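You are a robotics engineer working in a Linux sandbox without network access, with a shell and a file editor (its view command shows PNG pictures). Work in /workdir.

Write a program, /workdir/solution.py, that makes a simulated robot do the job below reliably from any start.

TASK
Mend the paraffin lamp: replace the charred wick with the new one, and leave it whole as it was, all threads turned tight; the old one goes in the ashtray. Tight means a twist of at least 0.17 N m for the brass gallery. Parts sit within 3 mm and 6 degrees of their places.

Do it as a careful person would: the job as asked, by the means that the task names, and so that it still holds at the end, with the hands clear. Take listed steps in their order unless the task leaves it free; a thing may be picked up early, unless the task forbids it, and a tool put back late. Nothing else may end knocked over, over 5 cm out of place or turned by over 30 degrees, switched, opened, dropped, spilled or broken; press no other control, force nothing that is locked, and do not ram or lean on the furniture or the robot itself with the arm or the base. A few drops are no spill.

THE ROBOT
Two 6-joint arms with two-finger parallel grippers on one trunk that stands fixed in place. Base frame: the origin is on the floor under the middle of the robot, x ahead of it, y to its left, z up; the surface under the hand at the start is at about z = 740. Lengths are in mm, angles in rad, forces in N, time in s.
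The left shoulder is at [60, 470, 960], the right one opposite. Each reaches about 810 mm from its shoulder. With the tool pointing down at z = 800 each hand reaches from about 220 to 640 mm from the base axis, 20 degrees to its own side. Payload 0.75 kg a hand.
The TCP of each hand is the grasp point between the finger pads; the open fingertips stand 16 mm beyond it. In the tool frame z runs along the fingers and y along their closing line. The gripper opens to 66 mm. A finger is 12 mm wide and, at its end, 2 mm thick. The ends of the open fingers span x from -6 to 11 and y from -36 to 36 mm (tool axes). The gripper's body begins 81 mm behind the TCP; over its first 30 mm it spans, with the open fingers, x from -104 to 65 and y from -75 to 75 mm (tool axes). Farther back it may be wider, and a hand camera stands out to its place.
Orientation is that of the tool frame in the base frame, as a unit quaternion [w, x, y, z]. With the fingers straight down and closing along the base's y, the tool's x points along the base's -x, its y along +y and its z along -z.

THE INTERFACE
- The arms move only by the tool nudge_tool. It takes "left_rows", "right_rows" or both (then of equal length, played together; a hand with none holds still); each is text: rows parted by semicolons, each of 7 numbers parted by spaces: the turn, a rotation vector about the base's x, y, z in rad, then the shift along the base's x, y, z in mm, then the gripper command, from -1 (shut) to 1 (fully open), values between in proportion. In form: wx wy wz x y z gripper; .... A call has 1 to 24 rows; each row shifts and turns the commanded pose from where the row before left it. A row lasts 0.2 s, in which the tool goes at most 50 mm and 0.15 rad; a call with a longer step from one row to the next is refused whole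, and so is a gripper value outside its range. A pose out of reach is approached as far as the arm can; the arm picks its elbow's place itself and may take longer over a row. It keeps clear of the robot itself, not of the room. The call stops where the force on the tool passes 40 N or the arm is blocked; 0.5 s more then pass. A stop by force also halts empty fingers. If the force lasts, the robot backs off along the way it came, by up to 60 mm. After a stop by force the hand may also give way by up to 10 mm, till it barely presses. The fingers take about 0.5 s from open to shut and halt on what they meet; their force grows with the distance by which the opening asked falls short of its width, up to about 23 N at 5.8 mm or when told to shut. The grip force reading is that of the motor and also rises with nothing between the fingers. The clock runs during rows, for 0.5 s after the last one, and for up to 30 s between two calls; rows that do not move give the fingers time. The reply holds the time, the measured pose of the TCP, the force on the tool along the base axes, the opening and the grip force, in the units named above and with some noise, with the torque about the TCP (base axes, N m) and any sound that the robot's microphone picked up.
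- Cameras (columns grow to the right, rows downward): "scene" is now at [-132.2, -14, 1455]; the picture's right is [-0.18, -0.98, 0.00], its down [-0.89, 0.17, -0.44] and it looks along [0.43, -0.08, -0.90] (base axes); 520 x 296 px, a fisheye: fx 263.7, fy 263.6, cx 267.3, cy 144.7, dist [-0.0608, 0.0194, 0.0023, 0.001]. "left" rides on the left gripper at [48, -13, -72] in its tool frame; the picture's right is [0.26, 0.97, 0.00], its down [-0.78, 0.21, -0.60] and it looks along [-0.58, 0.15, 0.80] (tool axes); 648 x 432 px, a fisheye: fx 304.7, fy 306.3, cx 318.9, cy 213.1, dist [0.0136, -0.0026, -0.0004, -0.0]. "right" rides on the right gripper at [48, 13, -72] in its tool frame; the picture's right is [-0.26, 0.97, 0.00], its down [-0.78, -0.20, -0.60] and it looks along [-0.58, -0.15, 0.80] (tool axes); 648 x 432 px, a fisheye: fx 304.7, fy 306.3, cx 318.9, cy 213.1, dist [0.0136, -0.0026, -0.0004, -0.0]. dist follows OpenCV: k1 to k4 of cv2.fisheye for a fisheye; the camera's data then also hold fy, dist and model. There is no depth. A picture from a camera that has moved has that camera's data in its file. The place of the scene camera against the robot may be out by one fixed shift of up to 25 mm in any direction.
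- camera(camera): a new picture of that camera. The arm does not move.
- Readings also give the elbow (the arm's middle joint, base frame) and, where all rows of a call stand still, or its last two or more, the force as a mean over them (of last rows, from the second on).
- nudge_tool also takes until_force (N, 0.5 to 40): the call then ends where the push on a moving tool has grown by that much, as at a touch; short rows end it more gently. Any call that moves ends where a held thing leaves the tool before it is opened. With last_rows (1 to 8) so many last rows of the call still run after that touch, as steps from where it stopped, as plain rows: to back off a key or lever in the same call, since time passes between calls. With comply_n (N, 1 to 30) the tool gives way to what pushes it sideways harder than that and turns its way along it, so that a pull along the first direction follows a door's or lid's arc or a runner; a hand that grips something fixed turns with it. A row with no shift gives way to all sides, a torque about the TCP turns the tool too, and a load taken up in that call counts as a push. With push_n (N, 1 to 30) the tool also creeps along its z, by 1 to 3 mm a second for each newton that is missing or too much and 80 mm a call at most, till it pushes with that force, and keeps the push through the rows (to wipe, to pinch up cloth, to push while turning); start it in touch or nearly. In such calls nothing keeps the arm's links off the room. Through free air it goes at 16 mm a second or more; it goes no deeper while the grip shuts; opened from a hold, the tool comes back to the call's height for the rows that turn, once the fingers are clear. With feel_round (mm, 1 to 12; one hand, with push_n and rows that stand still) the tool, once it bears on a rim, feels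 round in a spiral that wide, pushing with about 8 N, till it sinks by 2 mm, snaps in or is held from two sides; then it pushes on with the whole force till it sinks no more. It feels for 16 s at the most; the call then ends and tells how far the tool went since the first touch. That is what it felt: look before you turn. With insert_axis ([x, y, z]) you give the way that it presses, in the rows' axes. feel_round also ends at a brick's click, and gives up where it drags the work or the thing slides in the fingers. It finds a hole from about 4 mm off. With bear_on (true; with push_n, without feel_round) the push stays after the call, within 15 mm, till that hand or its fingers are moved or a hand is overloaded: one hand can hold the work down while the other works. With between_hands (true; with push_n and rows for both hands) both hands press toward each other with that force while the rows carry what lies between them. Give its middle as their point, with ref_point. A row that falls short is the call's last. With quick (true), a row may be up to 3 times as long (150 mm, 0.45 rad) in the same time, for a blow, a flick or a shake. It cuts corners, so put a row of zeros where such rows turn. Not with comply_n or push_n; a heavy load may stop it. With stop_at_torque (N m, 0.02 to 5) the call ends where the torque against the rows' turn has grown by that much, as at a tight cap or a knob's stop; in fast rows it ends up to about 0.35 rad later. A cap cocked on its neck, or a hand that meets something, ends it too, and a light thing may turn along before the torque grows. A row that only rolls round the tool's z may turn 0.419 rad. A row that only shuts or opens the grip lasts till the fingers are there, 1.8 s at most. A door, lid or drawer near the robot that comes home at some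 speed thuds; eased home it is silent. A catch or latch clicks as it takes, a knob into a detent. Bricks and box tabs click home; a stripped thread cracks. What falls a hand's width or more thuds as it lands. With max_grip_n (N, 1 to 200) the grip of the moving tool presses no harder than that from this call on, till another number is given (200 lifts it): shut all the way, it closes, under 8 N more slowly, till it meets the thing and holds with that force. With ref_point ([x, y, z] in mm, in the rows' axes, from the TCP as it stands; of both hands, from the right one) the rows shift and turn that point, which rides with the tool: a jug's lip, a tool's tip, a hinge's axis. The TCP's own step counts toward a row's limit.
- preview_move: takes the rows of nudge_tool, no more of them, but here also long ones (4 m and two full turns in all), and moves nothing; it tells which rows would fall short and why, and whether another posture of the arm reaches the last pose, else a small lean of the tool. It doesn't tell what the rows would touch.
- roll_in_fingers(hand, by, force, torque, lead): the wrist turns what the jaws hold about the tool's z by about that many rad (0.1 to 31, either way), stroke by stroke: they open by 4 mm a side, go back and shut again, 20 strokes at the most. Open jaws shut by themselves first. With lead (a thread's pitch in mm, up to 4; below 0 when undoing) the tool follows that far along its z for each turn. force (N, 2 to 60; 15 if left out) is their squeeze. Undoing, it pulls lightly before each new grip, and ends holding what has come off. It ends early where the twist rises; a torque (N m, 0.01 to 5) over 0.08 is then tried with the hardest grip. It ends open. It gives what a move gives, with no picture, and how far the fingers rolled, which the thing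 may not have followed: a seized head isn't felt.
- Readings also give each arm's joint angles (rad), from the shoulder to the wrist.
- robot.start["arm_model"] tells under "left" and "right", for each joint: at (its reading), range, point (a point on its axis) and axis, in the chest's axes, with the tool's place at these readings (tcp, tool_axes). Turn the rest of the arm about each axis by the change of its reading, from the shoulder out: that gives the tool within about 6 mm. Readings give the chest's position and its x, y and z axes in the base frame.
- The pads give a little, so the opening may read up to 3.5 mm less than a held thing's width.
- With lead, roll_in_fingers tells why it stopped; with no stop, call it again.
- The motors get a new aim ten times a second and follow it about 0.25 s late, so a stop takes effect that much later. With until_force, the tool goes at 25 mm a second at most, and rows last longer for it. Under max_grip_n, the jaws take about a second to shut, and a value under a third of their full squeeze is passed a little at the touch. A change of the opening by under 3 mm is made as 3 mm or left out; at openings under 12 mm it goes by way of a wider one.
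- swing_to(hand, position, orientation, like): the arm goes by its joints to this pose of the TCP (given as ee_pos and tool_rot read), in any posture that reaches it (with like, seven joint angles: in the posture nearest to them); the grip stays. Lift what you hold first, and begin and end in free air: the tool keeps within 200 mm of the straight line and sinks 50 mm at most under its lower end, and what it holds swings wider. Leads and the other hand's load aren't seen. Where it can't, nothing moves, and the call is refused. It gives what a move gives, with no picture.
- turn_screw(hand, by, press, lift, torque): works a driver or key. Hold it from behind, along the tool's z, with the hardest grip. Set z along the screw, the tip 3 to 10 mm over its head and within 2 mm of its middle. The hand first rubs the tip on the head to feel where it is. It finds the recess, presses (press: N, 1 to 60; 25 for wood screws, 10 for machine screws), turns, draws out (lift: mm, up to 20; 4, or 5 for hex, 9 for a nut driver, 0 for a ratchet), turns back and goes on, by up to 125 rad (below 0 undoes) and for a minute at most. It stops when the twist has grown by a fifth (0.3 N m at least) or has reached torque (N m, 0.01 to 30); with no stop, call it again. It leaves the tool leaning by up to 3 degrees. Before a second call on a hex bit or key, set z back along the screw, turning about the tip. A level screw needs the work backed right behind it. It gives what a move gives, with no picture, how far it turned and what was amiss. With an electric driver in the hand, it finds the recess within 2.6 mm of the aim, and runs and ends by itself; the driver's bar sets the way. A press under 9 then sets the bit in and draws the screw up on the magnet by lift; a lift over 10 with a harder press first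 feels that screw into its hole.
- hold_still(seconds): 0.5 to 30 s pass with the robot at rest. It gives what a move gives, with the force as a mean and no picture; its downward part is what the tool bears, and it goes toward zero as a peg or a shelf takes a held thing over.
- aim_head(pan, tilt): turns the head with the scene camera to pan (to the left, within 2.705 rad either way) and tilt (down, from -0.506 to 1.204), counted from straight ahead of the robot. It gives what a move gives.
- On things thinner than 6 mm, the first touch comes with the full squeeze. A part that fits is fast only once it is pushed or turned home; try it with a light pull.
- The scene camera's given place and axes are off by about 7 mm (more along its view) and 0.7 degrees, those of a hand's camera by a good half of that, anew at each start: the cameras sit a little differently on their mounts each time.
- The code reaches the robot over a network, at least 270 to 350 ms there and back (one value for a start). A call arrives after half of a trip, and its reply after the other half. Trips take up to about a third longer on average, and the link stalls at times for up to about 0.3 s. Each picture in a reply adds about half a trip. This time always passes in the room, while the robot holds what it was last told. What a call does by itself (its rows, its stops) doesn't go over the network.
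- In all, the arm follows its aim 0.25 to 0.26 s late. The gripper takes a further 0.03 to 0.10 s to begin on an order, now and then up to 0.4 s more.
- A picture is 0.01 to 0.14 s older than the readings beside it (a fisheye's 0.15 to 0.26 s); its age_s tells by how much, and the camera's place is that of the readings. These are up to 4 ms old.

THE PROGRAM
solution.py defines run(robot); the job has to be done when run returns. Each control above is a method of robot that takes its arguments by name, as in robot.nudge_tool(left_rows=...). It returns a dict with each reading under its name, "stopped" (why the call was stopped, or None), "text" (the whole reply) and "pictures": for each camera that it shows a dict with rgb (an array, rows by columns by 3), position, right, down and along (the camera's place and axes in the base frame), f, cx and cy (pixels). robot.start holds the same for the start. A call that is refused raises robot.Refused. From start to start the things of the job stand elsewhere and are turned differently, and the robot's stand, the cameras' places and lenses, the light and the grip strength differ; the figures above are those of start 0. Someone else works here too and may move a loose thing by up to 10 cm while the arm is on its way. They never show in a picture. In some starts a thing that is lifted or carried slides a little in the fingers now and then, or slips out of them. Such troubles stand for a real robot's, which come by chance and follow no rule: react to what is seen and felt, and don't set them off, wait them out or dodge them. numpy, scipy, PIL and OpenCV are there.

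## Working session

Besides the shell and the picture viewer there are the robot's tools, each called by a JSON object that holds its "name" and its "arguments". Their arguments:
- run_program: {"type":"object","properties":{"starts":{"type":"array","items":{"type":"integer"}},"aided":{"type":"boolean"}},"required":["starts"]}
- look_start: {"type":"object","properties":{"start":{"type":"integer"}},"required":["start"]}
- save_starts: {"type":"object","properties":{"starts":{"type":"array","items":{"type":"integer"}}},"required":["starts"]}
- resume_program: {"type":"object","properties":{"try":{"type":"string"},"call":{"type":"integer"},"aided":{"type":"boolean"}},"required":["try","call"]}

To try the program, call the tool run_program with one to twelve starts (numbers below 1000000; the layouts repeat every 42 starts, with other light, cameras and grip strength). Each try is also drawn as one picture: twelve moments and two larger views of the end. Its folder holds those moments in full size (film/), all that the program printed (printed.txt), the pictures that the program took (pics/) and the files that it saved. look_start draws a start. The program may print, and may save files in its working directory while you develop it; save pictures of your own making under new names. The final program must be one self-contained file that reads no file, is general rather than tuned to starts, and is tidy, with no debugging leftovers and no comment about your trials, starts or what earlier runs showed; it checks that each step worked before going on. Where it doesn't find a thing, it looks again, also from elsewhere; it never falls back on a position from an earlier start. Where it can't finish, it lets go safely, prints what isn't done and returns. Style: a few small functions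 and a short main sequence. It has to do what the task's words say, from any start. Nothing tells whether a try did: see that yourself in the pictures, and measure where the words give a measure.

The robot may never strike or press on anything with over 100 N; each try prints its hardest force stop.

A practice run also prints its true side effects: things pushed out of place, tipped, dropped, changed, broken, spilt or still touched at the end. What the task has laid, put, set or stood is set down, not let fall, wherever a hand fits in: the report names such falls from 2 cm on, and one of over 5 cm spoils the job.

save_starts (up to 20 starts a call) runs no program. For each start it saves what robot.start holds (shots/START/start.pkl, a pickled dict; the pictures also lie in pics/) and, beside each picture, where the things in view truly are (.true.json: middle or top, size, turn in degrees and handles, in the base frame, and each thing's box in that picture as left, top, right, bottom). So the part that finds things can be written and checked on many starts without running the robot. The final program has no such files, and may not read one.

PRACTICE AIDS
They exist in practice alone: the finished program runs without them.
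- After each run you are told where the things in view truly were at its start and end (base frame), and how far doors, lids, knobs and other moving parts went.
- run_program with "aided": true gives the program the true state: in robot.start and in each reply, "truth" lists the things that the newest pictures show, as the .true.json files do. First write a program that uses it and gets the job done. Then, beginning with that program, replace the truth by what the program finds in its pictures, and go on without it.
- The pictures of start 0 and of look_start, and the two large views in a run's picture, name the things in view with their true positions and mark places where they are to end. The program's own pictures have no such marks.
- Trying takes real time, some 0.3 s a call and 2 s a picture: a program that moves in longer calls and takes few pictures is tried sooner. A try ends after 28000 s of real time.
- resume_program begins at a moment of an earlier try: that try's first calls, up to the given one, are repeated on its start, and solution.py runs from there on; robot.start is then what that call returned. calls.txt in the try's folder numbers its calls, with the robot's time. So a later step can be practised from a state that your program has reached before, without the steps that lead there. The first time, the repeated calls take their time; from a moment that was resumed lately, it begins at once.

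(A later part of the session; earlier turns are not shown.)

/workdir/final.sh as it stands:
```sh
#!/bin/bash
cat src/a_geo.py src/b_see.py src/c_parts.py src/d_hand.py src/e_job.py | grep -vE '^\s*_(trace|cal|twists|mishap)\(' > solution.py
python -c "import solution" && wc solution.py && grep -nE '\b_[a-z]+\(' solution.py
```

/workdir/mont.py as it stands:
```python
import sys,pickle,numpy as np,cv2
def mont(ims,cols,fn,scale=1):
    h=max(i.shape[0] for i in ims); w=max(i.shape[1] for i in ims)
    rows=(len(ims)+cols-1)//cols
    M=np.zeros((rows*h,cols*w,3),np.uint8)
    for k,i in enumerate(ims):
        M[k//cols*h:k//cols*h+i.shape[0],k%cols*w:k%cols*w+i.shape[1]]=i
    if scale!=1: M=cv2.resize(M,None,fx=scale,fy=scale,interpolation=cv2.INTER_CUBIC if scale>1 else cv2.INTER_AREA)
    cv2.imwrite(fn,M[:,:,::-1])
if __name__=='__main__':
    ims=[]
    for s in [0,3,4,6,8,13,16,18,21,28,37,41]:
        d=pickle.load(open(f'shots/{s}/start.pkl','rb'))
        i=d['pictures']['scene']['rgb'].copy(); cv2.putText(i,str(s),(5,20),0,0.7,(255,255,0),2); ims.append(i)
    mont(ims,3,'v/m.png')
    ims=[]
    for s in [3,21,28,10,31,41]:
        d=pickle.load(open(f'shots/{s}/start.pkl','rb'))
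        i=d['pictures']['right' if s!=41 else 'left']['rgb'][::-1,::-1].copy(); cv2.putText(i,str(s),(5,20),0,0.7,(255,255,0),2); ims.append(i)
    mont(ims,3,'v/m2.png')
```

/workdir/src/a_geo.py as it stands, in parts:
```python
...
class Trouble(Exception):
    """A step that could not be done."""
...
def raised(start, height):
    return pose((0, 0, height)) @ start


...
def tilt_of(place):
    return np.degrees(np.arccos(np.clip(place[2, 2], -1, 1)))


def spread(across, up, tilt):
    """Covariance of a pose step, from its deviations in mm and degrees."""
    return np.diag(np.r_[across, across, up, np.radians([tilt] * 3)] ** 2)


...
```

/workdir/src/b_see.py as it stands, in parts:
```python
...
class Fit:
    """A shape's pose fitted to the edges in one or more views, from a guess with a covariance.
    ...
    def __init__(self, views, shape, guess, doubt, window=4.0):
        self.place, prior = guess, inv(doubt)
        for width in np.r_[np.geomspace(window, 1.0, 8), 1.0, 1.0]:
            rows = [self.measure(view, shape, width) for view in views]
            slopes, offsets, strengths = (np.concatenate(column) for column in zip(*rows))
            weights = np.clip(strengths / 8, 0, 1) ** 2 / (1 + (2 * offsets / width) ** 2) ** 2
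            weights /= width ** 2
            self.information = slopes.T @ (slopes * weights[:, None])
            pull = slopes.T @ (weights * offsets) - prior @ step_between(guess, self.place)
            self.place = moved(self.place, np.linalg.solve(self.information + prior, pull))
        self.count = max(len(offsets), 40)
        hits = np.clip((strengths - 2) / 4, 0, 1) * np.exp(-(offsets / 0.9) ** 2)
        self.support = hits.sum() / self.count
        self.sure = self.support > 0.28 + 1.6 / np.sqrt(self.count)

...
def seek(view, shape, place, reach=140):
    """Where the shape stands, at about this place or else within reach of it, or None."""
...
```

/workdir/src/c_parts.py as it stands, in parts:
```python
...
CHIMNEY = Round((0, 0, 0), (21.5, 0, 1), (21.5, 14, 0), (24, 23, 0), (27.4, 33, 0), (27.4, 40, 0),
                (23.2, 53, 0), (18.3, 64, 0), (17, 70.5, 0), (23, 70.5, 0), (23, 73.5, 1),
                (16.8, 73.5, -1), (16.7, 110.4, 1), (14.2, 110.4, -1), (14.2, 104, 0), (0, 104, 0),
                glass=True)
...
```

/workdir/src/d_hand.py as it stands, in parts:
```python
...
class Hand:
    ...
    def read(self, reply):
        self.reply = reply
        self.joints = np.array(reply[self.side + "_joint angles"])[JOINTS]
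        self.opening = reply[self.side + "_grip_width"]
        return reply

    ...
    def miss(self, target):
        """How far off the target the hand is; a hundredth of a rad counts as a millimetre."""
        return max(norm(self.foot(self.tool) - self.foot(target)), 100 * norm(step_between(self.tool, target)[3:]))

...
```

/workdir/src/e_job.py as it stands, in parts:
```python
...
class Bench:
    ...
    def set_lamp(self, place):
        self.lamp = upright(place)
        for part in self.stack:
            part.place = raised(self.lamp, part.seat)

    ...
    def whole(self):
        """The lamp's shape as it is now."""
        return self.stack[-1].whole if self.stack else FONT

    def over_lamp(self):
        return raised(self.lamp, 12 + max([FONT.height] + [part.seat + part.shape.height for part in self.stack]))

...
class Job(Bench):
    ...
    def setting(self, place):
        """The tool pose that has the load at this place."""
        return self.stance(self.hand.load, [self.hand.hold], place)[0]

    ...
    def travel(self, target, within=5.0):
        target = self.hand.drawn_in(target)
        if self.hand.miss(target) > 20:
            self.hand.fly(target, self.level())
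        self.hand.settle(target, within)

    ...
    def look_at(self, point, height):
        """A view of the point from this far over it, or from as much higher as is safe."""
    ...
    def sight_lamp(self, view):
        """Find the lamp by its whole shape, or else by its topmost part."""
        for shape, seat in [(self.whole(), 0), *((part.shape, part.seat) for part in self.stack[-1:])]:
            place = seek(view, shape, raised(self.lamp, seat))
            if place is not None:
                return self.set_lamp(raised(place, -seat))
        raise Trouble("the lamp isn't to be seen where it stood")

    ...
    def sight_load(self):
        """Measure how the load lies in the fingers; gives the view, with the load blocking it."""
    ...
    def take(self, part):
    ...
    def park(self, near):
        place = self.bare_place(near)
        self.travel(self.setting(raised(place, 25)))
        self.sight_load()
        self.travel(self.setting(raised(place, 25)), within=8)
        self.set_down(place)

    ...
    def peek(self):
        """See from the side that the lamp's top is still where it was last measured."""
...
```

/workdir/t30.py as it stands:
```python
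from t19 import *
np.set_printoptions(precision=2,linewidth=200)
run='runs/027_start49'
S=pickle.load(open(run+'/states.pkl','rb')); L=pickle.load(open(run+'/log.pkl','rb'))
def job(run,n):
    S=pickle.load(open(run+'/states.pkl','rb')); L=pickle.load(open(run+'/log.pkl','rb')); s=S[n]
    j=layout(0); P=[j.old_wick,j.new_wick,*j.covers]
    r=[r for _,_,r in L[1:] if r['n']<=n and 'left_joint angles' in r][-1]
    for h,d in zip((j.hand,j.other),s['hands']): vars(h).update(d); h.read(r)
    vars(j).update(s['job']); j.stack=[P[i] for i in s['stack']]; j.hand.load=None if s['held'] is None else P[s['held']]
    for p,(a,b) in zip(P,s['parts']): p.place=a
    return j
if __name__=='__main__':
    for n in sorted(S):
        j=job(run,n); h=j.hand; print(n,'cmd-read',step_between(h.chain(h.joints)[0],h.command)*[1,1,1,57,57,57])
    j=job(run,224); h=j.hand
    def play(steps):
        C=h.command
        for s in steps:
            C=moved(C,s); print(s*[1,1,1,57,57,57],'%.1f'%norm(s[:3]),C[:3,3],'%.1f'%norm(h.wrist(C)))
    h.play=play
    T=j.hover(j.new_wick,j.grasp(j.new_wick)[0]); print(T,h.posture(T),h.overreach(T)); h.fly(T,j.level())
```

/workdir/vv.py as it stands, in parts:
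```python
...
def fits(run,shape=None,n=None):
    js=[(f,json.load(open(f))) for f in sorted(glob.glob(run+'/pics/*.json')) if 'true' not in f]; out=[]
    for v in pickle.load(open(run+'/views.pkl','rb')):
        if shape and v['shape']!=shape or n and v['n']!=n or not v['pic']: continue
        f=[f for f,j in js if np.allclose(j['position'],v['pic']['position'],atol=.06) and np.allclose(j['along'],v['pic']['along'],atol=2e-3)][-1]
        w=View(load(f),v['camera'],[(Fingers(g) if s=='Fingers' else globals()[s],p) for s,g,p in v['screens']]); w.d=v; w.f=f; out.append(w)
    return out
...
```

```bash
cd /workdir; head -c 29000 src/e_job.py
```

```text
# ---------------------------------------------------------------- the bench

BOARD_SIZE = np.array([(-170, -400), (130, 400)])       # its corners, from the lamp
POSTS = [(x + dx, y + dy, 0) for x, y in ((-60, -150), (80, -340))      # these make up the two square
         for dx, dy in product((-10, 10), repeat=2)]                    # blocks that are fixed on it
LEAFLET = 165                                           # how far behind the lamp it stands, leaning back
BESIDE = (-100, 90, 0)                                  # from the lamp, where there is room to work
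MIDDLE = np.array([340, 0, BOARD])                      # where both hands reach well


class Part:
    """A part of the lamp.  seat: its height in the lamp; whole: the lamp's shape with it on top;
    grasp: how high on it the fingertips go; width: their opening there; leans: how far the hand
    may lean, the best first; lying: its tilt when it has fallen over; spot: where it waits, from
    the lamp; place: where it was last known to be, unless it is held."""

    def __init__(self, name, shape, seat, whole, grasp, width, leans, lying, spot=None):
        self.name, self.shape, self.seat, self.whole = name, shape, seat, whole
        self.grasp, self.width, self.leans, self.lying, self.spot = grasp, width, leans, lying, spot
        self.over, self.wide = shape.height - grasp + 25, shape.radius > 40
        self.opening = 42 if shape is WICK else OPEN
        self.place = None

    def holds(self):
        """Its poses in the tool frame, the best first.  In an upright hand it lies on the wrist's axis."""
        leans, tilt = self.leans, tilt_of(self.place)
        if tilt > 5:
            leans = sorted(range(-75, 76, 10), key=lambda lean: abs(abs(lean) - tilt / 2) + 25 * (lean < 0))
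        return [inv(aim((depth if lean else -TIP[0], 0, self.grasp + abs(depth)), lean, 0))
                for lean, depth in zip(leans, 5 * np.sin(np.radians(leans)))]

    def top(self):
        return self.shape.span(self.place)[1]

    def middle(self):
        return self.place @ pose((0, 0, self.shape.height / 2))

    def heap(self):
        """A stand-in for the part as it lies, that can be pinched from any side."""
        low, high = self.shape.span(self.place)
        radius = norm(self.shape.profile[:, :2] - (0, self.shape.height / 2), axis=1).max()
        heap = Part(self.name, cylinder(radius, high - low), self.seat, None, 6, None, (5, 15, 25, 35, 45), 0)
        heap.place, heap.opening = pose((*self.middle()[:2, 3], low)), 2 * radius + 10
        return heap


class Bench:
    """Where things are.  site: where the lamp stood at first; stack: the parts that are on it."""

    def __init__(self):
        self.old_wick, self.new_wick = (Part(name, WICK, 71, WITH_WICK, 23.5, 23, (15, 25, 5, 35, 45), 76)
                                        for name in ("charred wick", "new wick"))
        self.gallery = Part("gallery", GALLERY, 76.2, WITH_GALLERY, 20, 50.3, (0, 8), 90, (-95, 185, 0))
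        self.covers = [Part("cone", CONE, 92, WITH_CONE, 7, 31, (5, 15, 25), 102, (55, 165, 0)),
                       self.gallery,
                       Part("chimney", CHIMNEY, 99, WITH_GALLERY, 88, 32, (10, 20, 30), 97.5, (70, 335, 0)),
                       Part("shade", SHADE, 135.5, LAMP, 46.2, 46.2, (15, 25), 125, (-90, 325, 0))]
        self.stack, self.screwed = [self.old_wick, *self.covers], True
        self.lamp = self.site = self.ashtray = None

    def set_lamp(self, place):
        self.lamp = upright(place)
        for part in self.stack:
            part.place = raised(self.lamp, part.seat)

    def parts(self):
        return [part for part in (self.old_wick, self.new_wick, *self.covers) if part.place is not None]

    def things(self):
        """Shape and place of all that is on the board."""
        return [(FONT, self.lamp), *((POST, pose(self.site + post)) for post in POSTS),
                *((ASHTRAY, pose(point)) for point in [self.ashtray] if point is not None),
                *((part.shape, part.place) for part in self.parts())]

    def whole(self):
        """The lamp's shape as it is now."""
        return self.stack[-1].whole if self.stack else FONT

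    def over_lamp(self):
        return raised(self.lamp, 12 + max([FONT.height] + [part.seat + part.shape.height for part in self.stack]))

    def level(self):
        """The height at which the hand passes over everything."""
        return 25 + max(shape.span(place)[1] for shape, place in self.things())

    def on_lamp(self, part):
        return apart(part.place, self.lamp) < 40

    def on_board(self, points, margin=0):
        low, high = self.site[:2] + BOARD_SIZE + np.outer((1, -1), (margin, margin))
        return ((points[:, :2] > low) & (points[:, :2] < high)).all(1)

    def others(self, part):
        """The things that are not this part, nor what it belongs in."""
        return [(shape, place) for shape, place in self.things()
                if place is not part.place and not (shape is ASHTRAY and part is self.old_wick)]

    def vacant(self, points, part):
        """Those of the points at which the part may be, each put on the board or the table."""
        for shape, place in self.others(part):
            points = points[norm(points[:, :2] - place[:2, 3], axis=1) > shape.radius + 3]
        return np.c_[points[:, :2], np.where(self.on_board(points), BOARD, TABLE)][self.on_board(points, -70)]

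    def is_clear(self, points, margin, but=None):
        """Whether the points keep off all things by this margin, but for those at one place."""
        for shape, place in self.things():
            tops, radii = shape.pillars(place)
            off = points[:, None] - tops
            within = (norm(off[..., :2], axis=2) < radii + margin) & (off[..., 2] < margin)
            if within.any() and (but is None or shape is POST or apart(place, but) > 25):
                return False
        return ((points - self.site) @ (1, 0, -0.3)).max() < LEAFLET - min(margin, 10)

    def bare_spots(self, part, near):
        """The points on the board that have room for the part and the fingers, the nearest first."""
        spots = sorted(near + grid(500, 20), key=lambda spot: norm(spot - near))
        return (spot for spot in spots if self.on_board(spot[None], part.shape.radius + 10)
                and self.is_clear(spot[None], part.shape.radius + 40))

    def stances(self, hand, part, holds, place, rise=10):
        """The tool poses, and their holds, that have the part at this place, the best first."""
        floor, bearing = min(BOARD, part.shape.span(place)[0]), hand.bearing(place[:3, 3])
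        choices = product(np.arange(-31, 32) / 10, range(len(holds)), (10, 5, 1))
        for turn, k, margin in sorted(choices, key=lambda c: abs(c[0]) + c[1] / 2 + 16 / c[2]):
            tool = place @ pose(turn=(0, 0, bearing + turn)) @ inv(holds[k])
            if abs(tool[2, 1]) < 0.1 and tool[2, 2] < -0.55 and hand.reaches(tool, rise):
                points = carry(tool, hull(part.opening))
                if points[:, 2].min() > floor + 2 + margin / 4 and self.is_clear(points, margin, place):
                    yield tool, holds[k]


# ---------------------------------------------------------------- the job

SHUT = 0.0
STROKE = 2.5                # the wrist rolls this far either way
PITCH = 2.0                 # of the gallery's thread
TIGHT = 0.17                # N m beyond what it takes to run the gallery along its thread
THREAD = 4.0                # how high over its seat the gallery rests before it is screwed on


class Job(Bench):
    """The steps of the work.  One hand does them; the other helps out where that one can't reach."""

    def __init__(self, robot):
        super().__init__()
        self.robot, self.hand, self.other = robot, Hand(robot, "left"), Hand(robot, "right")

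    def get_ready(self):
        for hand in (self.other, self.hand):
            hand.anchor()
        rest(self.other)
        for _ in range(3):
            try:
                rest(self.hand)
                self.set_lamp(calibrate(self.hand, LAMP, find_lamp(self.robot)))
                self.site = self.lamp[:3, 3]
                return
            except Trouble as trouble:
                print(trouble)
        raise Trouble("the lamp can't be made out")

    # ------------------------------------------------------------ finding the way

    def stance(self, part, holds, place, rise=10):
        for found in self.stances(self.hand, part, holds, place, rise):
            return found
        raise OutOfReach(f"the {self.hand.side} hand can't get at {place[:3, 3].round()}")

    def ashtray_floor(self):
        """A place in the ashtray, somewhat nearer than its middle."""
        bearing = self.hand.bearing(self.ashtray)
        return pose(self.ashtray + (-24 * np.cos(bearing), -24 * np.sin(bearing), 4))

    def grasps_for_goal(self, part):
        """The tool poses and holds to take the part with that also get it to where it belongs."""
        goal = self.ashtray_floor() if part is self.old_wick else raised(self.lamp, part.seat)
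        rise = 55 if part is self.old_wick else (self.over_lamp() - goal)[2, 3] + 10
        holds = [hold for hold in part.holds() if any(self.stances(self.hand, part, [hold], goal, rise))]
        return self.stances(self.hand, part, holds, part.place, part.over)

    def grasp(self, part):
        holds = part.holds()[:1 if part is self.gallery and self.screwed else None]
        if part is self.old_wick or part not in self.stack:
            for found in self.grasps_for_goal(part):
                return found
        return self.stance(part, holds, part.place, part.over)

    def setting(self, place):
        """The tool pose that has the load at this place."""
        return self.stance(self.hand.load, [self.hand.hold], place)[0]

    def bare_place(self, near):
        """A place to set the load down at, standing if the hold allows that."""
        hand, part = self.hand, self.hand.load
        for spot in self.bare_spots(part, near):
            place = part.shape.laid(spot, part.lying * (tilt_of(hand.hold) < 128), hand.bearing(spot) + np.pi / 2)
            if any(self.stances(hand, part, [hand.hold], place, part.over + 30)):
                return place
        raise Trouble(f"there is no room for the {part.name}")

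    def travel(self, target, within=5.0):
        target = self.hand.drawn_in(target)
        if self.hand.miss(target) > 20:
            self.hand.fly(target, self.level())
        self.hand.settle(target, within)

    # ------------------------------------------------------------ looking

    def look_at(self, point, height):
        """A view of the point from this far over it, or from as much higher as is safe."""
        target = self.hand.outlook(point, 0.4 * height, height)
        while not self.is_clear(carry(target, hull(OPEN)), 35):
            height += 10
            target = self.hand.outlook(point, 0.4 * height, height)
        self.travel(target, within=15)
        return self.hand.look()

    def survey(self, near):
        """Views of the board, and the points they are of: first round the near one, then all over."""
        for point in (*(np.array([near[0], near[1] + y, BOARD]) for y in (0, 100, -100)),
                      *(self.site + (-30, y, 0) for y in (-100, -250, 50, 250))):
            yield self.look_at(point, 170), point

    def find_ashtray(self, near):
        for view, point in self.survey(near):
            if (found := find_blue(view, point, 200)) is not None:
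                self.ashtray = found
                return
        raise Grave("the ashtray isn't to be found")

    def find_on_board(self, part, near):
        """Look over the board for the part; where it seems to lie on its side, look closely."""
        for view, point in self.survey(near):
            for shape, place in self.others(part):
                view.ignore(shape, place)
            points = self.vacant(point + grid(260, 2.2), part)
            if (fit := scan(view, part.shape, points)).sure:
                return upright(fit.place)
            if (fit := scan(view, part.shape, points, part.lying)).support > 0.3:
                point = carry(fit.place, (0, 0, part.shape.height / 2))
                points = self.vacant(point + grid(20, 1.5), part)
                if len(points) and (fit := scan(self.look_at(point, 75), part.shape, points, part.lying)).sure:
                    return fit.place
        raise Grave(f"the {part.name} isn't to be found")

    def seek_on_lamp(self, view, part):
        """How a part that is loose on the lamp sits there, or None."""
        view.screens.append((self.whole(), self.lamp))
        return seek_askew(view, part.shape, raised(self.lamp, part.seat), scope=3, sink=3)

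    def find_again(self, part):
        """Find a part that isn't where it should be: askew on the lamp, or somewhere on the board."""
        place = None
        if self.on_lamp(part):
            place = self.seek_on_lamp(self.look_at(self.lamp[:3, 3] + (0, 0, part.seat), part.shape.height + 50), part)
        part.place = self.find_on_board(part, part.place[:3, 3]) if place is None else place

    def sight_lamp(self, view):
        """Find the lamp by its whole shape, or else by its topmost part."""
        for shape, seat in [(self.whole(), 0), *((part.shape, part.seat) for part in self.stack[-1:])]:
            place = seek(view, shape, raised(self.lamp, seat))
            if place is not None:
                return self.set_lamp(raised(place, -seat))
        raise Trouble("the lamp isn't to be seen where it stood")

    def sight_part(self, part):
        """Look for the part from here, and then from elsewhere."""
        view = self.hand.look()
        if part in self.stack:
            return self.sight_lamp(view)
        if self.on_lamp(part):
            place = self.seek_on_lamp(view, part)
        elif tilt_of(part.place) > 5:
            place = seek_askew(view, part.shape, part.place)
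        elif (place := seek(view, part.shape, part.place)) is not None:
            place = upright(place) if len(self.vacant(place[None, :3, 3], part)) else None
        if place is None:
            return self.find_again(part)
        part.place = place

    def sight_load(self):
        """Measure how the load lies in the fingers; gives the view, with the load blocking it."""
        hand, part, view = self.hand, self.hand.load, self.hand.look()
        for scope in (1, 3):
            pivots = [hand.tool @ pose(TIP, (0, angle, 0)) @ pose(-TIP) @ hand.hold
                      for angle in np.radians(np.arange(-8 * scope, 8 * scope + 1, 2))]
            shifts = np.array([*product(np.arange(-4 * scope, 4.1 * scope, 0.8), [0], range(-5, 8 + 4 * scope))])
            fit = search([view], part.shape, pivots, shifts @ hand.tool[:3, :3].T, spread(3, 3, 3), 2.5)[0]
            if fit.sure:
                position, up = (inv(hand.tool) @ fit.place)[:3, [3, 2]].T
                along = np.cross((0, 1, 0), up)
                hand.hold = frame(position, [along, np.cross(up, along), up])
                view.screens += [(part.shape, fit.place)] * (not part.shape.glass)
                return view
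        raise Trouble(f"the {part.name} isn't to be seen in the fingers")

    # ------------------------------------------------------------ taking and letting go

    def hover(self, part, tool, gap=18):
        """The tool pose, raised so that the fingertips are this far over the part."""
        return raised(tool, part.top() + gap - carry(tool, TIP)[2])

    def shut_on(self, part):
        self.hand.set_grip(SHUT)
        if abs(self.hand.opening - part.width) > 4:
            raise Trouble(f"the fingers missed the {part.name}")

    def straddle(self, part):
        """Bring the open fingers down on either side of the part; gives how they will hold it."""
        grasp, hold = self.grasp(part)
        self.travel(self.hover(part, grasp))
        if self.hand.lower(grasp, fine=part is self.gallery) > 3:
            raise Trouble(f"the fingers met something on their way to the {part.name}")
        return hold

    def take(self, part):
        hand = self.hand
        if hand.load:
            return
        hand.grip = part.opening
        for _ in range(6):
            before = part.place
            self.travel(self.hover(part, self.grasp(part)[0], 18 + 15 * part.wide))
            self.sight_part(part)
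            if apart(part.place, before) < 6:
                break
        hold = self.straddle(part)
        self.shut_on(part)
        if part is self.gallery and self.screwed:
            self.unscrew(hold)
        self.stack = [other for other in self.stack if other is not part]
        level = self.over_lamp()[2, 3] if self.on_lamp(part) else BOARD + 30
        hand.load, hand.hold, part.place = part, hold, None
        hand.rise(level, speed=40)
        if not hand.holds_on():
            raise Trouble(f"the {part.name} didn't come up with the fingers")

    def let_go(self, part, place):
        """Open and rise; gives how the part is seen to sit at the place, or None."""
        self.hand.load, part.place = None, place
        self.hand.set_grip(part.opening)
        self.hand.glide(self.hover(part, self.hand.tool, 25), speed=60)
        return seek_askew(self.hand.look(), part.shape, place)

    def set_down(self, place):
        hand, part = self.hand, self.hand.load
        if not -10 < hand.lower(self.setting(place), beyond=12) < 11:
            raise Trouble(f"the {part.name} didn't come down on level ground")
        place = pose(hand.foot(hand.tool) - place[:3, 3]) @ place
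        seen = self.let_go(part, place)
        if seen is None or tilt_of(inv(place) @ seen) > 8:
            raise Trouble(f"the {part.name} doesn't stay as it was put")
        part.place = pose((seen - place)[:3, 3]) @ place

    def park(self, near):
        place = self.bare_place(near)
        self.travel(self.setting(raised(place, 25)))
        self.sight_load()
        self.travel(self.setting(raised(place, 25)), within=8)
        self.set_down(place)

    def unload(self, near):
        """Set the load down by feel alone; gives its place."""
        place = self.bare_place(near)
        self.travel(self.setting(raised(place, 30)))
        self.hand.lower(self.setting(place), beyond=15)
        self.hand.load = None
        self.hand.set_grip(OPEN)
        return place

    def peek(self):
        """See from the side that the lamp's top is still where it was last measured."""
        top, hold = pose((*self.stack[-1].place[:2, 3], self.lamp[2, 3])), self.hand.hold
        over = raised(self.setting(self.over_lamp()), 13)
        self.travel(over @ hold @ pose((-100, 185, 0)) @ inv(hold), within=15)
        self.sight_lamp(self.sight_load())
        if norm((self.lamp - top)[:3, 3]) < 6:
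            self.set_lamp(top)

    def leave(self, part, seat):
        """Let go of a part of the lamp, and see that it sits true at this height."""
        goal = raised(self.lamp, seat)
        place = self.let_go(part, goal)
        if place is None or tilt_of(place) > 5 or norm((place - goal)[:3, 3]) > 5:
            raise Trouble(f"the {part.name} doesn't sit right")
        part.place = pose(carry(place, (0, 0, part.shape.height)) - (0, 0, part.shape.height))

    # ------------------------------------------------------------ the gallery's thread

    def regrip(self, angle):
        self.hand.set_grip(OPEN)
        self.hand.roll(angle)
        self.shut_on(self.gallery)

    def comes_off(self, hold):
        """Lift the gallery a little, and look whether the font stays behind."""
        hand, start = self.hand, self.hand.tool
        hand.glide(raised(start, 12), speed=20)
        hand.load, hand.hold = self.gallery, hold
        with suppress(Trouble):
            font = seek(self.sight_load(), WITH_CONE, self.lamp)
            if font is not None and hand.foot(hand.tool)[2] - font[2, 3] > self.gallery.seat + 8:
                return True
        hand.load = None
        hand.lower(start)
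        return False

    def unscrew(self, hold):
        hand = self.hand
        hand.roll(hand.joints[5] + 0.35, pace=0.06, lead=PITCH)
        for strokes in (3, 1, 1):
            for _ in range(strokes):
                hand.roll(STROKE, pace=0.3, lead=PITCH)
                self.regrip(-STROKE)
            hand.roll(0, pace=0.3, lead=PITCH)
            if self.comes_off(hold):
                self.screwed = False
                return
        raise Trouble("the gallery doesn't come off its thread")

    def screw_on(self):
        """Turn step by step, till the twist has grown by TIGHT over that of the running thread, or
        till it grows no more at the thread's end."""
        hand, twists, turned, grown, strained = self.hand, [], 0.0, np.zeros(2), 0
        self.screwed = True
        self.straddle(self.gallery)
        while grown.min() < TIGHT and strained < 5 and turned < 26:
            if hand.grip == OPEN or hand.joints[5] < 0.3 - STROKE:
                self.regrip(STROKE)
            step = 0.6 if turned < 10 else 0.3 if grown[-1] < 0.05 else 0.1
            hand.roll(hand.joints[5] - step, pace=0.21, lead=PITCH)
            twists.append(hand.twist())
            turned, grown = turned + step, twists[-2:] - np.median(twists)
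            strained += turned > 11 and grown[-1] > 0.6 * TIGHT
        hand.set_grip(OPEN)
        hand.roll(0)
        _twists(turned, twists)
        if max(twists[-4:]) - np.median(twists) < 0.8 * TIGHT:
            raise Trouble("the gallery doesn't get tight")

    # ------------------------------------------------------------ the steps

    def take_off(self, part):
        if self.hand.load or self.on_lamp(part):
            self.take(part)
            self.park(self.site + part.spot)

    def throw_away(self, part):
        if self.ashtray is None:
            self.new_wick.place = self.find_on_board(self.new_wick, self.site + (-60, -100, 0))
            self.find_ashtray(self.site + (-55, -220, 0))
        if not self.hand.load and apart(part.middle(), pose(self.ashtray)) < 45:
            return
        self.take(part)
        for _ in range(4):
            before = self.ashtray
            self.travel(self.setting(raised(self.ashtray_floor(), 45)))
            if (found := find_blue(self.sight_load(), before, 130)) is None:
                self.find_ashtray(before)
            else:
                self.ashtray = found
            if norm(self.ashtray - before) < 12:
                break
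        self.travel(self.setting(raised(self.ashtray_floor(), 40)))
        self.set_down(self.ashtray_floor())

    def put_on(self, part):
        hand = self.hand
        self.take(part)
        if part.wide:
            self.peek()
        for _ in range(4):
            self.travel(self.setting(self.over_lamp()), within=4)
            view = self.sight_load()
            if not part.wide:
                self.sight_lamp(view)
            if hand.miss(self.setting(self.over_lamp())) < 5:
                break
        seat = part.seat + THREAD * (part is self.gallery)
        if hand.lower(self.setting(raised(self.lamp, seat)), beyond=4, fine=True) > 2.5:
            hand.feel_in(self.lamp[2, 3] + seat + 2.5)
        height = hand.foot(hand.tool)[2] - self.lamp[2, 3] - seat
        if height > 4 or not hand.holds_on():
            raise Trouble(f"the {part.name} stuck {height:.0f} mm over its seat")
        self.stack.append(part)
        self.leave(part, seat)
        if part is self.gallery:
            self.screw_on()
            self.leave(part, part.seat)

    # ------------------------------------------------------------ when a step fails

    def recover(self, part):
        """Get the hand clear, and find the part again if it isn't held."""
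        hand = self.hand
        if hand.load and not hand.holds_on():
            hand.load, part.place = None, hand.tool @ hand.hold
        if not hand.load:
            hand.set_grip(part.opening)
        hand.rise(self.level())
        if not hand.load and not (part is self.gallery and self.screwed):
            _mishap(self)
            self.stack = [other for other in self.stack if other is not part]
            self.find_again(part)

    def change_hands(self):
        rest(self.hand)
        self.hand, self.other = self.other, self.hand
        if not self.hand.calibrated:
            self.hand.shift((self.lamp - calibrate(self.hand, self.whole(), self.lamp))[:3, 3])

    def bring_out(self, part, heap):
        """Pinch a part that lies awkwardly as best one can, and lay it where there is more room."""
        hand = self.hand
        hand.grip = heap.opening
        hand.hold, hand.load = self.straddle(heap), heap
        hand.set_grip(SHUT)
        if hand.holds_on():
            part.place = self.unload(self.site + BESIDE)
        self.recover(part)

    def reach_otherwise(self, part):
        """Move the part to where it can be taken anew; failing that, go on with the other hand."""
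        if self.hand.load:
            self.park(MIDDLE)
            if any(self.grasps_for_goal(part)):
                return
        elif tilt_of(part.place) > 60 and (heap := part.heap()).opening <= OPEN:
            with suppress(OutOfReach):
                return self.bring_out(part, heap)
        self.change_hands()

    def attempt(self, step, part):
        """Do the step; after trouble, put things right and try again, but not after two grave ones."""
        troubles = []
        while len(troubles) < 10 and sum(isinstance(trouble, Grave) for trouble in troubles) < 2:
            try:
                if troubles:
                    (self.reach_otherwise if isinstance(troubles[-1], OutOfReach) else self.recover)(part)
                elif self.hand.side == "right":
                    self.change_hands()
                return step(part)
            except Trouble as trouble:
                print(trouble)
                troubles.append(trouble)
        raise troubles[-1]

    def withdraw(self):
        """Set down what is still held, and take the hand away."""
        hand = self.hand
        with suppress(Trouble, self.robot.Refused):
            if hand.holds_on():
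                self.unload(np.r_[hand.foot(hand.tool)[:2], BOARD])
            hand.load = None
            hand.set_grip(OPEN)
            rest(hand)


def run(robot):
    job = Job(robot)
    steps = [*((job.take_off, part) for part in reversed(job.covers)), (job.throw_away, job.old_wick),
             *((job.put_on, part) for part in (job.new_wick, *job.covers))]
    try:
        job.get_ready()
        while steps:
            job.attempt(*steps[0])
            steps.pop(0)
    except (Trouble, robot.Refused) as trouble:
        print(f"Stopped, as {trouble}.")
        for step, part in steps:
            print(f"Not done: {step.__name__.replace('_', ' ')} the {part.name}")
    job.withdraw()
```

```bash
cd /workdir; tail -c +29001 src/e_job.py; cat dev.py; cat x6.py x8.py
```

```text
# ======== development harness ========
import pickle as _pk, time as _time, traceback as _tb, sys as _sys, base64 as _b64
np.set_printoptions(precision=1,suppress=True,linewidth=200)
_LOG=[]; _N=[0]; _SHOTS=[]; _VIEWS=[]; _STATES={}; _TRUTH={}
_RES=_pk.loads(_b64.b64decode(_RESUME)) if '_RESUME' in globals() else None
if _RES: _RES.update(globals().get('_PATCH',{})); _N[0]=_RES['n']
_SKIP=('left_','right_','chest','head','t:','taken','stops so far','left joints allow','right joints allow')
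class _Rec:
    def __init__(s,r): s._r=r; s.start=r.start; s.Refused=r.Refused; _LOG.append(('start',{},r.start))
    def __getattr__(s,name):
        def f(**k):
            r=getattr(s._r,name)(**k); _N[0]+=1; _LOG.append((name,k,{**r,'n':_N[0],'pictures':{c:{a:b for a,b in p.items() if a!='rgb'} for c,p in r.get('pictures',{}).items()}}))
            t=r.get('truth')
            if t:
                for x in (t['things'] if isinstance(t,dict) else t):
                    key=(x.get('centre'),x.get('yaw'),x.get('tilt'))
                    if 'centre' in x and x['name'] not in ('lamp board','lamp leaflet') and _TRUTH.get(x['name'])!=key:
                        _TRUTH[x['name']]=key; print('      [%d] truth %s %s yaw %s tilt %s foot %s'%(_N[0],x['name'],*key,x['foot_top_z'][0]))
            extra=[l for l in r['text'].split('\n') if not l.startswith(_SKIP)]
            if r.get('stopped') or extra: print('   [%d] !! %s stopped=%s %s'%(_N[0],name,r.get('stopped'),extra))
            return r
        return f
def _now(): return [r['t'] for _,_,r in _LOG if 't' in r][-1]
def _name(shape):
    for k,v in globals().items():
        if v is shape: return k
    return type(shape).__name__
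def _overlay(view,shape,place,tag,s=2):
    im=cv2.resize(view.rgb.astype(np.uint8),None,fx=s,fy=s,interpolation=cv2.INTER_CUBIC)
    P,_=view.outline(shape,place,3.5); v=view.shows(P); U=view.project(P)
    for u,k in zip(U,v): cv2.circle(im,tuple(np.clip(np.round((u+.5)*s-.5),-999,9999).astype(int)),1,(0,255,255) if k else (255,0,255),-1)
    if len(U):
        a=np.clip(U.min(0)-25,0,view.size-30).astype(int)*s; b=np.clip(U.max(0)+25,30,view.size).astype(int)*s; im=im[a[1]:b[1],a[0]:b[0]]
    if view.size[0]>600: im=im[::-1,::-1]
    k=400/max(im.shape[:2]); im=cv2.resize(im,None,fx=k,fy=k,interpolation=cv2.INTER_AREA if k<1 else cv2.INTER_CUBIC)
    cv2.putText(im,tag,(2,12),0,.45,(0,0,0),3); cv2.putText(im,tag,(2,12),0,.45,(255,255,255),1); _SHOTS.append((tag,cv2.imencode('.jpg',im[:,:,::-1])[1]))
_search=search
def search(views,shape,guesses,shifts,doubt,*a,**k):
    t=_time.process_time(); F=_search(views,shape,guesses,shifts,doubt,*a,**k); n=_name(shape); f=F[0]; g=guesses[len(guesses)//2]
    other=max([x.support for x in F if norm((x.place-f.place)[:3,3])>2]+[0])
    print('   [%d] fit %s at %s d=%s tilt %.1f sup %.2f/%.2f n %d (%.1fs)'%(_N[0],n,f.place[:3,3],f.place[:3,3]-g[:3,3],tilt_of(f.place),f.support,other,f.count,_time.process_time()-t))
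    v=views[-1]; _VIEWS.append(dict(n=_N[0],shape=n,camera=v.camera,screens=[(_name(s),getattr(s,'gap',[0,0])[1]*2,p) for s,p in v.screens],guesses=guesses,nshifts=len(shifts),place=f.place,support=f.support,pic={a:b for a,b in getattr(v,'picture',{}).items() if a!='rgb'}))
    _overlay(v,shape,f.place,'%d %s %.2f'%(_N[0],n,f.support)); return F
_find_blue=find_blue
def find_blue(view,near,reach):
    p=_find_blue(view,near,reach); print('   [%d] blue'%_N[0],p)
    _overlay(view,Round((0,0,0),(50,0,1),(50,18,1),(0,18,0)),pose(near if p is None else p),'%d blue'%_N[0]); return p
def _state(h,tag=''):
    T=h.tool; r=h.reply
    print('   [%d] %s foot %s z %s j6 %.3f w %.1f F %s T %s'%(_N[0],tag,h.foot(T),T[:3,2]*57.3,h.joints[5],h.opening,r[h.side+'_ft_force'],r[h.side+'_torque']))
def _cal(h,b,n): print('cal',h.side,'off',np.degrees(h.offsets),'mount',b.x[6:12]*[1,1,1,57.3,57.3,57.3],'lamp',b.x[12:],'n',n,'cost %.1f'%b.cost)
_view=Hand.view
def _v(h,p,t):
    v=_view(h,p,t); v.picture=p; return v
Hand.view=_v
def _twists(t,w): print('   twists turned %.1f'%t,' '.join('%.2f'%x for x in w))
def _mishap(j): print('   [%d] MISHAP t=%.0f'%(_N[0],_now())); j.robot.camera(camera='scene'); j.hand.picture()
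def _trace(h,e,b): print('      [%d] lower'%_N[0],e,round(b,1),h.reply[h.side+'_ft_force'])
def _parts(j): return [j.old_wick,j.new_wick,*j.covers]
def _save(j):
    h=j.hand; P=_parts(j)
    _STATES[_N[0]]=dict(n=_N[0],step=_STEP[0],hands=[{k:getattr(h,k) for k in ('side','calibrated','offsets','mount','grip','hold','command','zero','points','axes','end')} for h in (j.hand,j.other)],
        job={k:v for k,v in vars(j).items() if isinstance(v,(np.ndarray,int,float))},stack=[P.index(p) for p in j.stack],held=h.load and P.index(h.load),parts=[(p.place,p.leans) for p in P])
    _STATES[_N[0]]=_pk.loads(_pk.dumps(_STATES[_N[0]]))
def _load(j,s):
    P=_parts(j); [(vars(h).update(d),h.read(j.robot.start)) for h,d in zip((j.hand,j.other),s['hands'])]; vars(j).update(s['job']); j.stack=[P[i] for i in s['stack']]; j.hand.load=None if s['held'] is None else P[s['held']]
    for p,(a,b) in zip(P,s['parts']): p.place=a
    if 'screwed' not in s['job']: j.screwed=j.gallery in j.stack
_STEP=[0]; _DEPTH=[0]
def _step(name):
    f=getattr(Job,name)
    def g(j,*a):
        if _DEPTH[0]: return f(j,*a)
        _STEP[0]+=1
        if _RES and _STEP[0]<_RES['step']: return
        if _RES and _STEP[0]==_RES['step']:
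            _load(j,_RES)
            if '_instead' in globals(): _DEPTH[0]=1; _instead(j); _DEPTH[0]=0
        print('== [%d] t=%.0f step %d %s %s'%(_N[0],_now(),_STEP[0],name,a[1].name if a else '')); _save(j); _DEPTH[0]=1
        try: f(j,*a)
        finally: _DEPTH[0]=0
    setattr(Job,name,g)
for _n in ('get_ready','attempt'): _step(_n)
def _after(cls,name,save=False):
    f=getattr(cls,name)
    def g(s,*a,**k):
        if save: _save(s)
        h=getattr(s,'hand',s); was=h.hold; r=f(s,*a,**k); _state(h,name+(' -> %.1f'%r if isinstance(r,float) else ''))
        if name=='sight_load': print('      hold',h.hold[:3,3],h.hold[:3,2]*57.3,'change',(inv(was)@h.hold)[:3,3],'%.1f'%tilt_of(inv(was)@h.hold))
        return r
    g.__name__=name; setattr(cls,name,g)
for _n in ('lower','feel_in'): _after(Hand,_n)
for _n in ('shut_on','travel','sight_load','comes_off'): _after(Job,_n)
for _n in ('screw_on','put_on','park','throw_away','recover','straddle'): _after(Job,_n,True)
_run=run
def run(robot):
    t0=_time.time(); r=_Rec(robot); out=_sys.stdout; _sys.stdout=open('trace.txt','w')
    if _RES: r.start={**robot.start,**r.hold_still(seconds=.5),'arm_model':robot.start['arm_model']}
    try: _run(r)
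    except SystemExit: print('EXIT')
    except Exception: _tb.print_exc(file=_sys.stdout); print('CRASH')
    finally:
        print('real time %.0f cpu %.0f sim %.0f'%(_time.time()-t0,_time.process_time(),_now()))
        _LOG[0]=('start',{},{k:v for k,v in robot.start.items() if k!='pictures'})
        for o,n in ((_LOG,'log'),(_VIEWS,'views'),(_SHOTS,'shots'),(_STATES,'states')): _pk.dump(o,open(n+'.pkl','wb'))
        _sys.stdout.close(); _sys.stdout=out; print(''.join([l for l in open('trace.txt') if l.startswith(('the ','there ','CRASH','EXIT','real','Stopped'))][-8:]))

# deliberate drops, for practice only
_rise=Hand.rise; _DROPPED=set(); _RNG=[None]
def _rise2(h,level,speed=60):
    if _RNG[0] is None: _RNG[0]=np.random.default_rng(int(abs(h.offsets[0])*1e7))
    r=_RNG[0]; key=(_STEP[0],)
    if speed==40 and h.load and key not in _DROPPED:
        _DROPPED.add(key)
        if r.random()<0.55:
            T=h.tool; up=r.uniform(18,30); a=r.uniform(0,6.3); d=r.uniform(0,4)*(up>24 or h.load.name=='new wick')
            h.glide(raised(T,up),speed=40)
            if d: h.glide(pose((d*np.cos(a),d*np.sin(a),0))@raised(T,up),speed=40)
            print('   [%d] DROP %s up %.0f side %.1f'%(_N[0],h.load.name,up,d))
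            h.set_grip(h.load.width+6); h.opening=0
            raise Trouble('dropped on purpose')
    _rise(h,level,speed)
Hand.rise=_rise2

def _instead(j):
    try: j.recover(j.covers[2])
    except Trouble as t: print(t); raise SystemExit
```

```bash
cd /workdir; cat t41.py vv.py; cat summ.py; ls runs | tail -30; df -h . | tail -1
```

```text
from vv import fits
from t30 import *
np.set_printoptions(precision=2)
def stats(w,place):
    P,O=w.outline(CHIMNEY,place,3.0); s=w.shows(P); U,N=w.normals(P[s],O[s]); r=[]
    o,st=w.edges(U,N,1.0,True); n=max(len(o),40)
    for tol in (.9,1.4,2): r.append((np.clip((st-2)/4,0,1)*np.exp(-(o/tol)**2)).sum()/n)
    r.append((np.clip((st-2)/4,0,1)*np.clip((50-st)/20,0,1)*np.exp(-(o/1.4)**2)).sum()/n)
    return np.array(r),n,round(.28+1.6/n**.5,2)
print('true')
for run,ns in (('runs/030_start22',(101,103,367,370,372)),):
    for n in ns:
        w=fits(run,'CHIMNEY',n)[-1]; print(n,*stats(w,w.d['place']))
print('upright')
for w in fits('runs/029_start14','CHIMNEY')[::2]: print(w.d['n'],*stats(w,w.d['place']))
print('false')
for run in ('runs/029_start22',):
    for w in fits(run,'CHIMNEY')[6:40]:
        p=w.d['place']
        if norm(p[:2,3]-(540,278))>15: print(w.d['n'],p[:2,3].round(),*stats(w,p))
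j=job('runs/029_start22',94); p=j.covers[2]; j.hand.load=None
for k,at in ((108,(425,42)),(110,(348,181)),(112,(269,594))):
    w=fits('runs/029_start22','CHIMNEY',k)[0]
    for s,pl in j.others(p): w.ignore(s,pl)
    f=scan(w,CHIMNEY,j.vacant(np.r_[at,749]+grid(70,2.2),p),97.5); print(k,f.place[:2,3].round(),*stats(w,f.place))
import json,cv2,time,numpy as np,glob,pickle,sys
for f in ('a_geo','b_see','c_parts','d_hand','e_job'): exec(open(f'src/{f}.py').read())
np.set_printoptions(precision=1,suppress=True,linewidth=200)
from mont import mont
def load(f):
    p=json.load(open(f)); p['rgb']=cv2.imread(f[:-5]+'.png')[:,:,::-1].copy(); return p
def fits(run,shape=None,n=None):
    js=[(f,json.load(open(f))) for f in sorted(glob.glob(run+'/pics/*.json')) if 'true' not in f]; out=[]
    for v in pickle.load(open(run+'/views.pkl','rb')):
        if shape and v['shape']!=shape or n and v['n']!=n or not v['pic']: continue
        f=[f for f,j in js if np.allclose(j['position'],v['pic']['position'],atol=.06) and np.allclose(j['along'],v['pic']['along'],atol=2e-3)][-1]
        w=View(load(f),v['camera'],[(Fingers(g) if s=='Fingers' else globals()[s],p) for s,g,p in v['screens']]); w.d=v; w.f=f; out.append(w)
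    return out
def rings(w,place,R,s=6,pad=30):
    im=cv2.resize((255*(w.rgb/255.)**.7).astype(np.uint8),None,fx=s,fy=s,interpolation=cv2.INTER_CUBIC); a=np.linspace(0,2*np.pi,48); A=[]
    for k,(r,z) in enumerate(R):
        U=w.project(carry(place,np.c_[r*np.cos(a),r*np.sin(a),0*a+z])); A+=list(U)
        for u in U: cv2.circle(im,tuple(np.round((u+.5)*s-.5).astype(int)),1,[(0,255,255),(255,0,255),(0,255,0),(255,255,255),(0,0,255)][k%5],-1)
    lo=np.maximum(np.min(A,0)-pad,0).astype(int)*s; hi=(np.max(A,0)+pad).astype(int)*s
    return im[lo[1]:hi[1],lo[0]:hi[0]][::-1,::-1]
import sys,re,collections
for run in sys.argv[1:]:
    print('#####',run); sup=collections.defaultdict(list); step=''; line=[]
    for l in open(run+'/trace.txt'):
        l=l.rstrip()
        m=re.match(r'\s+\[(\d+)\] fit (\w+) .* tilt (\S+) sup (\S+)/',l)
        if m: sup[m[2]].append(m[4][1:]); continue
        m=re.match(r'\s+\[(\d+)\] lower -> (\S+)',l)
        if m: line.append(m[2]); continue
        if l.startswith('=='): line.append('|'+l.split()[1]+l.split()[-1][:4]); continue
        m=re.search(r'change \[(.*)\] (\S+)',l)
        if m and (abs(float(m[1].split()[2]))>4 or float(m[2])>4): print(l)
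        if l.startswith(('  File','    ','Traceback')) and not l.startswith('   t'): continue
        if re.match(r'\s+\[\d+\] (truth|lower|travel|shut_on|sight_load|park|put_on|throw_away|screw_on|comes_off|blue)',l) or l.startswith('      hold'): continue
        print(l[:230])
    print(' '.join(line)); print('low:',' '.join(k+' '+x for k,v in sup.items() for x in v if float(x)<.46))
024_start41
024_start7
025_start41
026_start2
026_start27
026_start35
026_start46
026_start49
026_start6
026_start68
026_start70
026_start71
026_start79
026_start80
026_start83
027_start49
028_start46
029_start1
029_start10
029_start14
029_start15
029_start17
029_start19
029_start22
029_start25
029_start3
029_start31
029_start8
029_start9
030_start22
/dev/vda        252G  3.0G   79G   4% /
```

```bash
cd /workdir; cp -r src old/src_030; python - <<'P'
import re
def sub(f,a,b):
    s=open(f).read(); assert s.count(a)==1,(f,a,s.count(a)); open(f,'w').write(s.replace(a,b))
sub('src/b_see.py','''        hits = np.clip((strengths - 2) / 4, 0, 1) * np.exp(-(offsets / 0.9) ** 2)
''','''        hits = np.clip((strengths - 2) / 4, 0, 1) * np.exp(-(offsets / (1.4 if shape.glass else 0.9)) ** 2)
        if shape.glass:
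            hits *= np.clip((50 - strengths) / 20, 0, 1)        # its edges are never strong
''')
sub('src/e_job.py','''        """Find the lamp by its whole shape, or else by its topmost part."""
        for shape, seat in [(self.whole(), 0), *((part.shape, part.seat) for part in self.stack[-1:])]:
            place = seek(view, shape, raised(self.lamp, seat))
            if place is not None:
                return self.set_lamp(raised(place, -seat))
        raise Trouble("the lamp isn't to be seen where it stood")
''','''        """Find the lamp by its whole shape, or else by its topmost part; failing that, from afar."""
        marks = [(self.whole(), 0), *((part.shape, part.seat) for part in self.stack[-1:])]
        for afar in (False, True):
            view = self.look_at(self.lamp[:3, 3], 330) if afar else view
            for shape, seat in marks:
                if (place := seek(view, shape, raised(self.lamp, seat))) is not None:
                    return self.set_lamp(raised(place, -seat))
        raise Trouble("the lamp isn't to be seen where it stood")
''')
sub('src/e_job.py','''        self.take(part)
        if part.wide:
            self.peek()
        for _ in range(4):
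            self.travel(self.setting(self.over_lamp()), within=4)
            view = self.sight_load()
            if not part.wide:
                self.sight_lamp(view)
            if hand.miss(self.setting(self.over_lamp())) < 5:
                break
''','''        self.take(part)
        if part.shape.glass and tilt_of(hand.hold) < 143:       # held so aslant, it would hide the lamp
            self.park(self.site + part.spot)
            self.take(part)
        if part.wide:
            self.peek()
        self.travel(self.setting(self.over_lamp()), within=4)
        for _ in range(4):
            view = self.sight_load()
            if not part.wide:
                self.sight_lamp(view)
            if hand.miss(self.setting(self.over_lamp())) < 5:
                break
            self.travel(self.setting(self.over_lamp()), within=4)
''')
P
cat > t42.py <<'P'
from vv import *
import glob
np.set_printoptions(precision=2)
for run in sorted(glob.glob('runs/026_start*'))[:8]+['runs/029_start1','runs/029_start3','runs/029_start8','runs/030_start22']:
    out=[]
    for w in fits(run,'CHIMNEY'):
        f=Fit([w],CHIMNEY,w.d['place'],spread(1,1,1),1.0)
        out.append('%d:%.2f>%.2f%s'%(w.d['n'],w.d['support'],f.support,'' if f.sure else '!'))
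    print(run,' '.join(out))
P
python t42.py
```

```text
runs/026_start2 57:0.55>0.61 69:0.62>0.70 69:0.62>0.70 327:0.60>0.67 339:0.62>0.63 357:0.67>0.65 357:0.67>0.65
runs/026_start27 55:0.44>0.54 67:0.52>0.60 67:0.52>0.60 319:0.53>0.60 331:0.48>0.53 348:0.61>0.61 348:0.61>0.61
runs/026_start35 60:0.49>0.57 71:0.56>0.63 71:0.57>0.63 325:0.56>0.64 339:0.48>0.52 357:0.61>0.63 357:0.61>0.62
runs/026_start46 59:0.57>0.65 69:0.60>0.68 69:0.60>0.68
runs/026_start49 64:0.12>0.15! 64:0.21>0.23! 80:0.17>0.23!
runs/026_start6 58:0.49>0.55 69:0.58>0.66 69:0.58>0.66 394:0.59>0.66 407:0.57>0.60 409:0.55>0.56 425:0.67>0.65 425:0.67>0.65
runs/026_start68 57:0.56>0.63 69:0.57>0.64 69:0.57>0.64 343:0.59>0.66 354:0.56>0.61 371:0.66>0.68 371:0.66>0.68
runs/026_start70 62:0.56>0.65 74:0.63>0.70 74:0.63>0.70 347:0.63>0.71 360:0.58>0.61 378:0.66>0.68 378:0.66>0.67
runs/029_start1 74:0.50>0.56 86:0.53>0.61 86:0.54>0.61
runs/029_start3 81:0.24>0.22! 81:0.51>0.53 83:0.36>0.46 83:0.50>0.61 85:0.55>0.63 85:0.55>0.63 98:0.54>0.64 110:0.63>0.71 110:0.63>0.71 464:0.60>0.67 477:0.54>0.58 494:0.65>0.66 494:0.65>0.66
runs/029_start8 54:0.50>0.57 66:0.58>0.67 66:0.58>0.67 379:0.55>0.62 392:0.55>0.57 411:0.65>0.66 411:0.65>0.66
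runs/030_start22 101:0.17>0.13! 101:0.47>0.48 103:0.42>0.49 367:0.22>0.28! 367:0.33>0.43 370:0.12>0.12! 370:0.38>0.41 372:0.41>0.49 391:0.63>0.55 398:0.66>0.66 403:0.70>0.70 407:0.70>0.72 412:0.69>0.69 416:0.70>0.70 421:0.68>0.69 426:0.69>0.69 432:0.68>0.69 436:0.67>0.67 439:0.66>0.67 445:0.71>0.70 449:0.66>0.67
```

```bash
cd /workdir; ./final.sh
```

```text
 1351  7973 66562 solution.py
```

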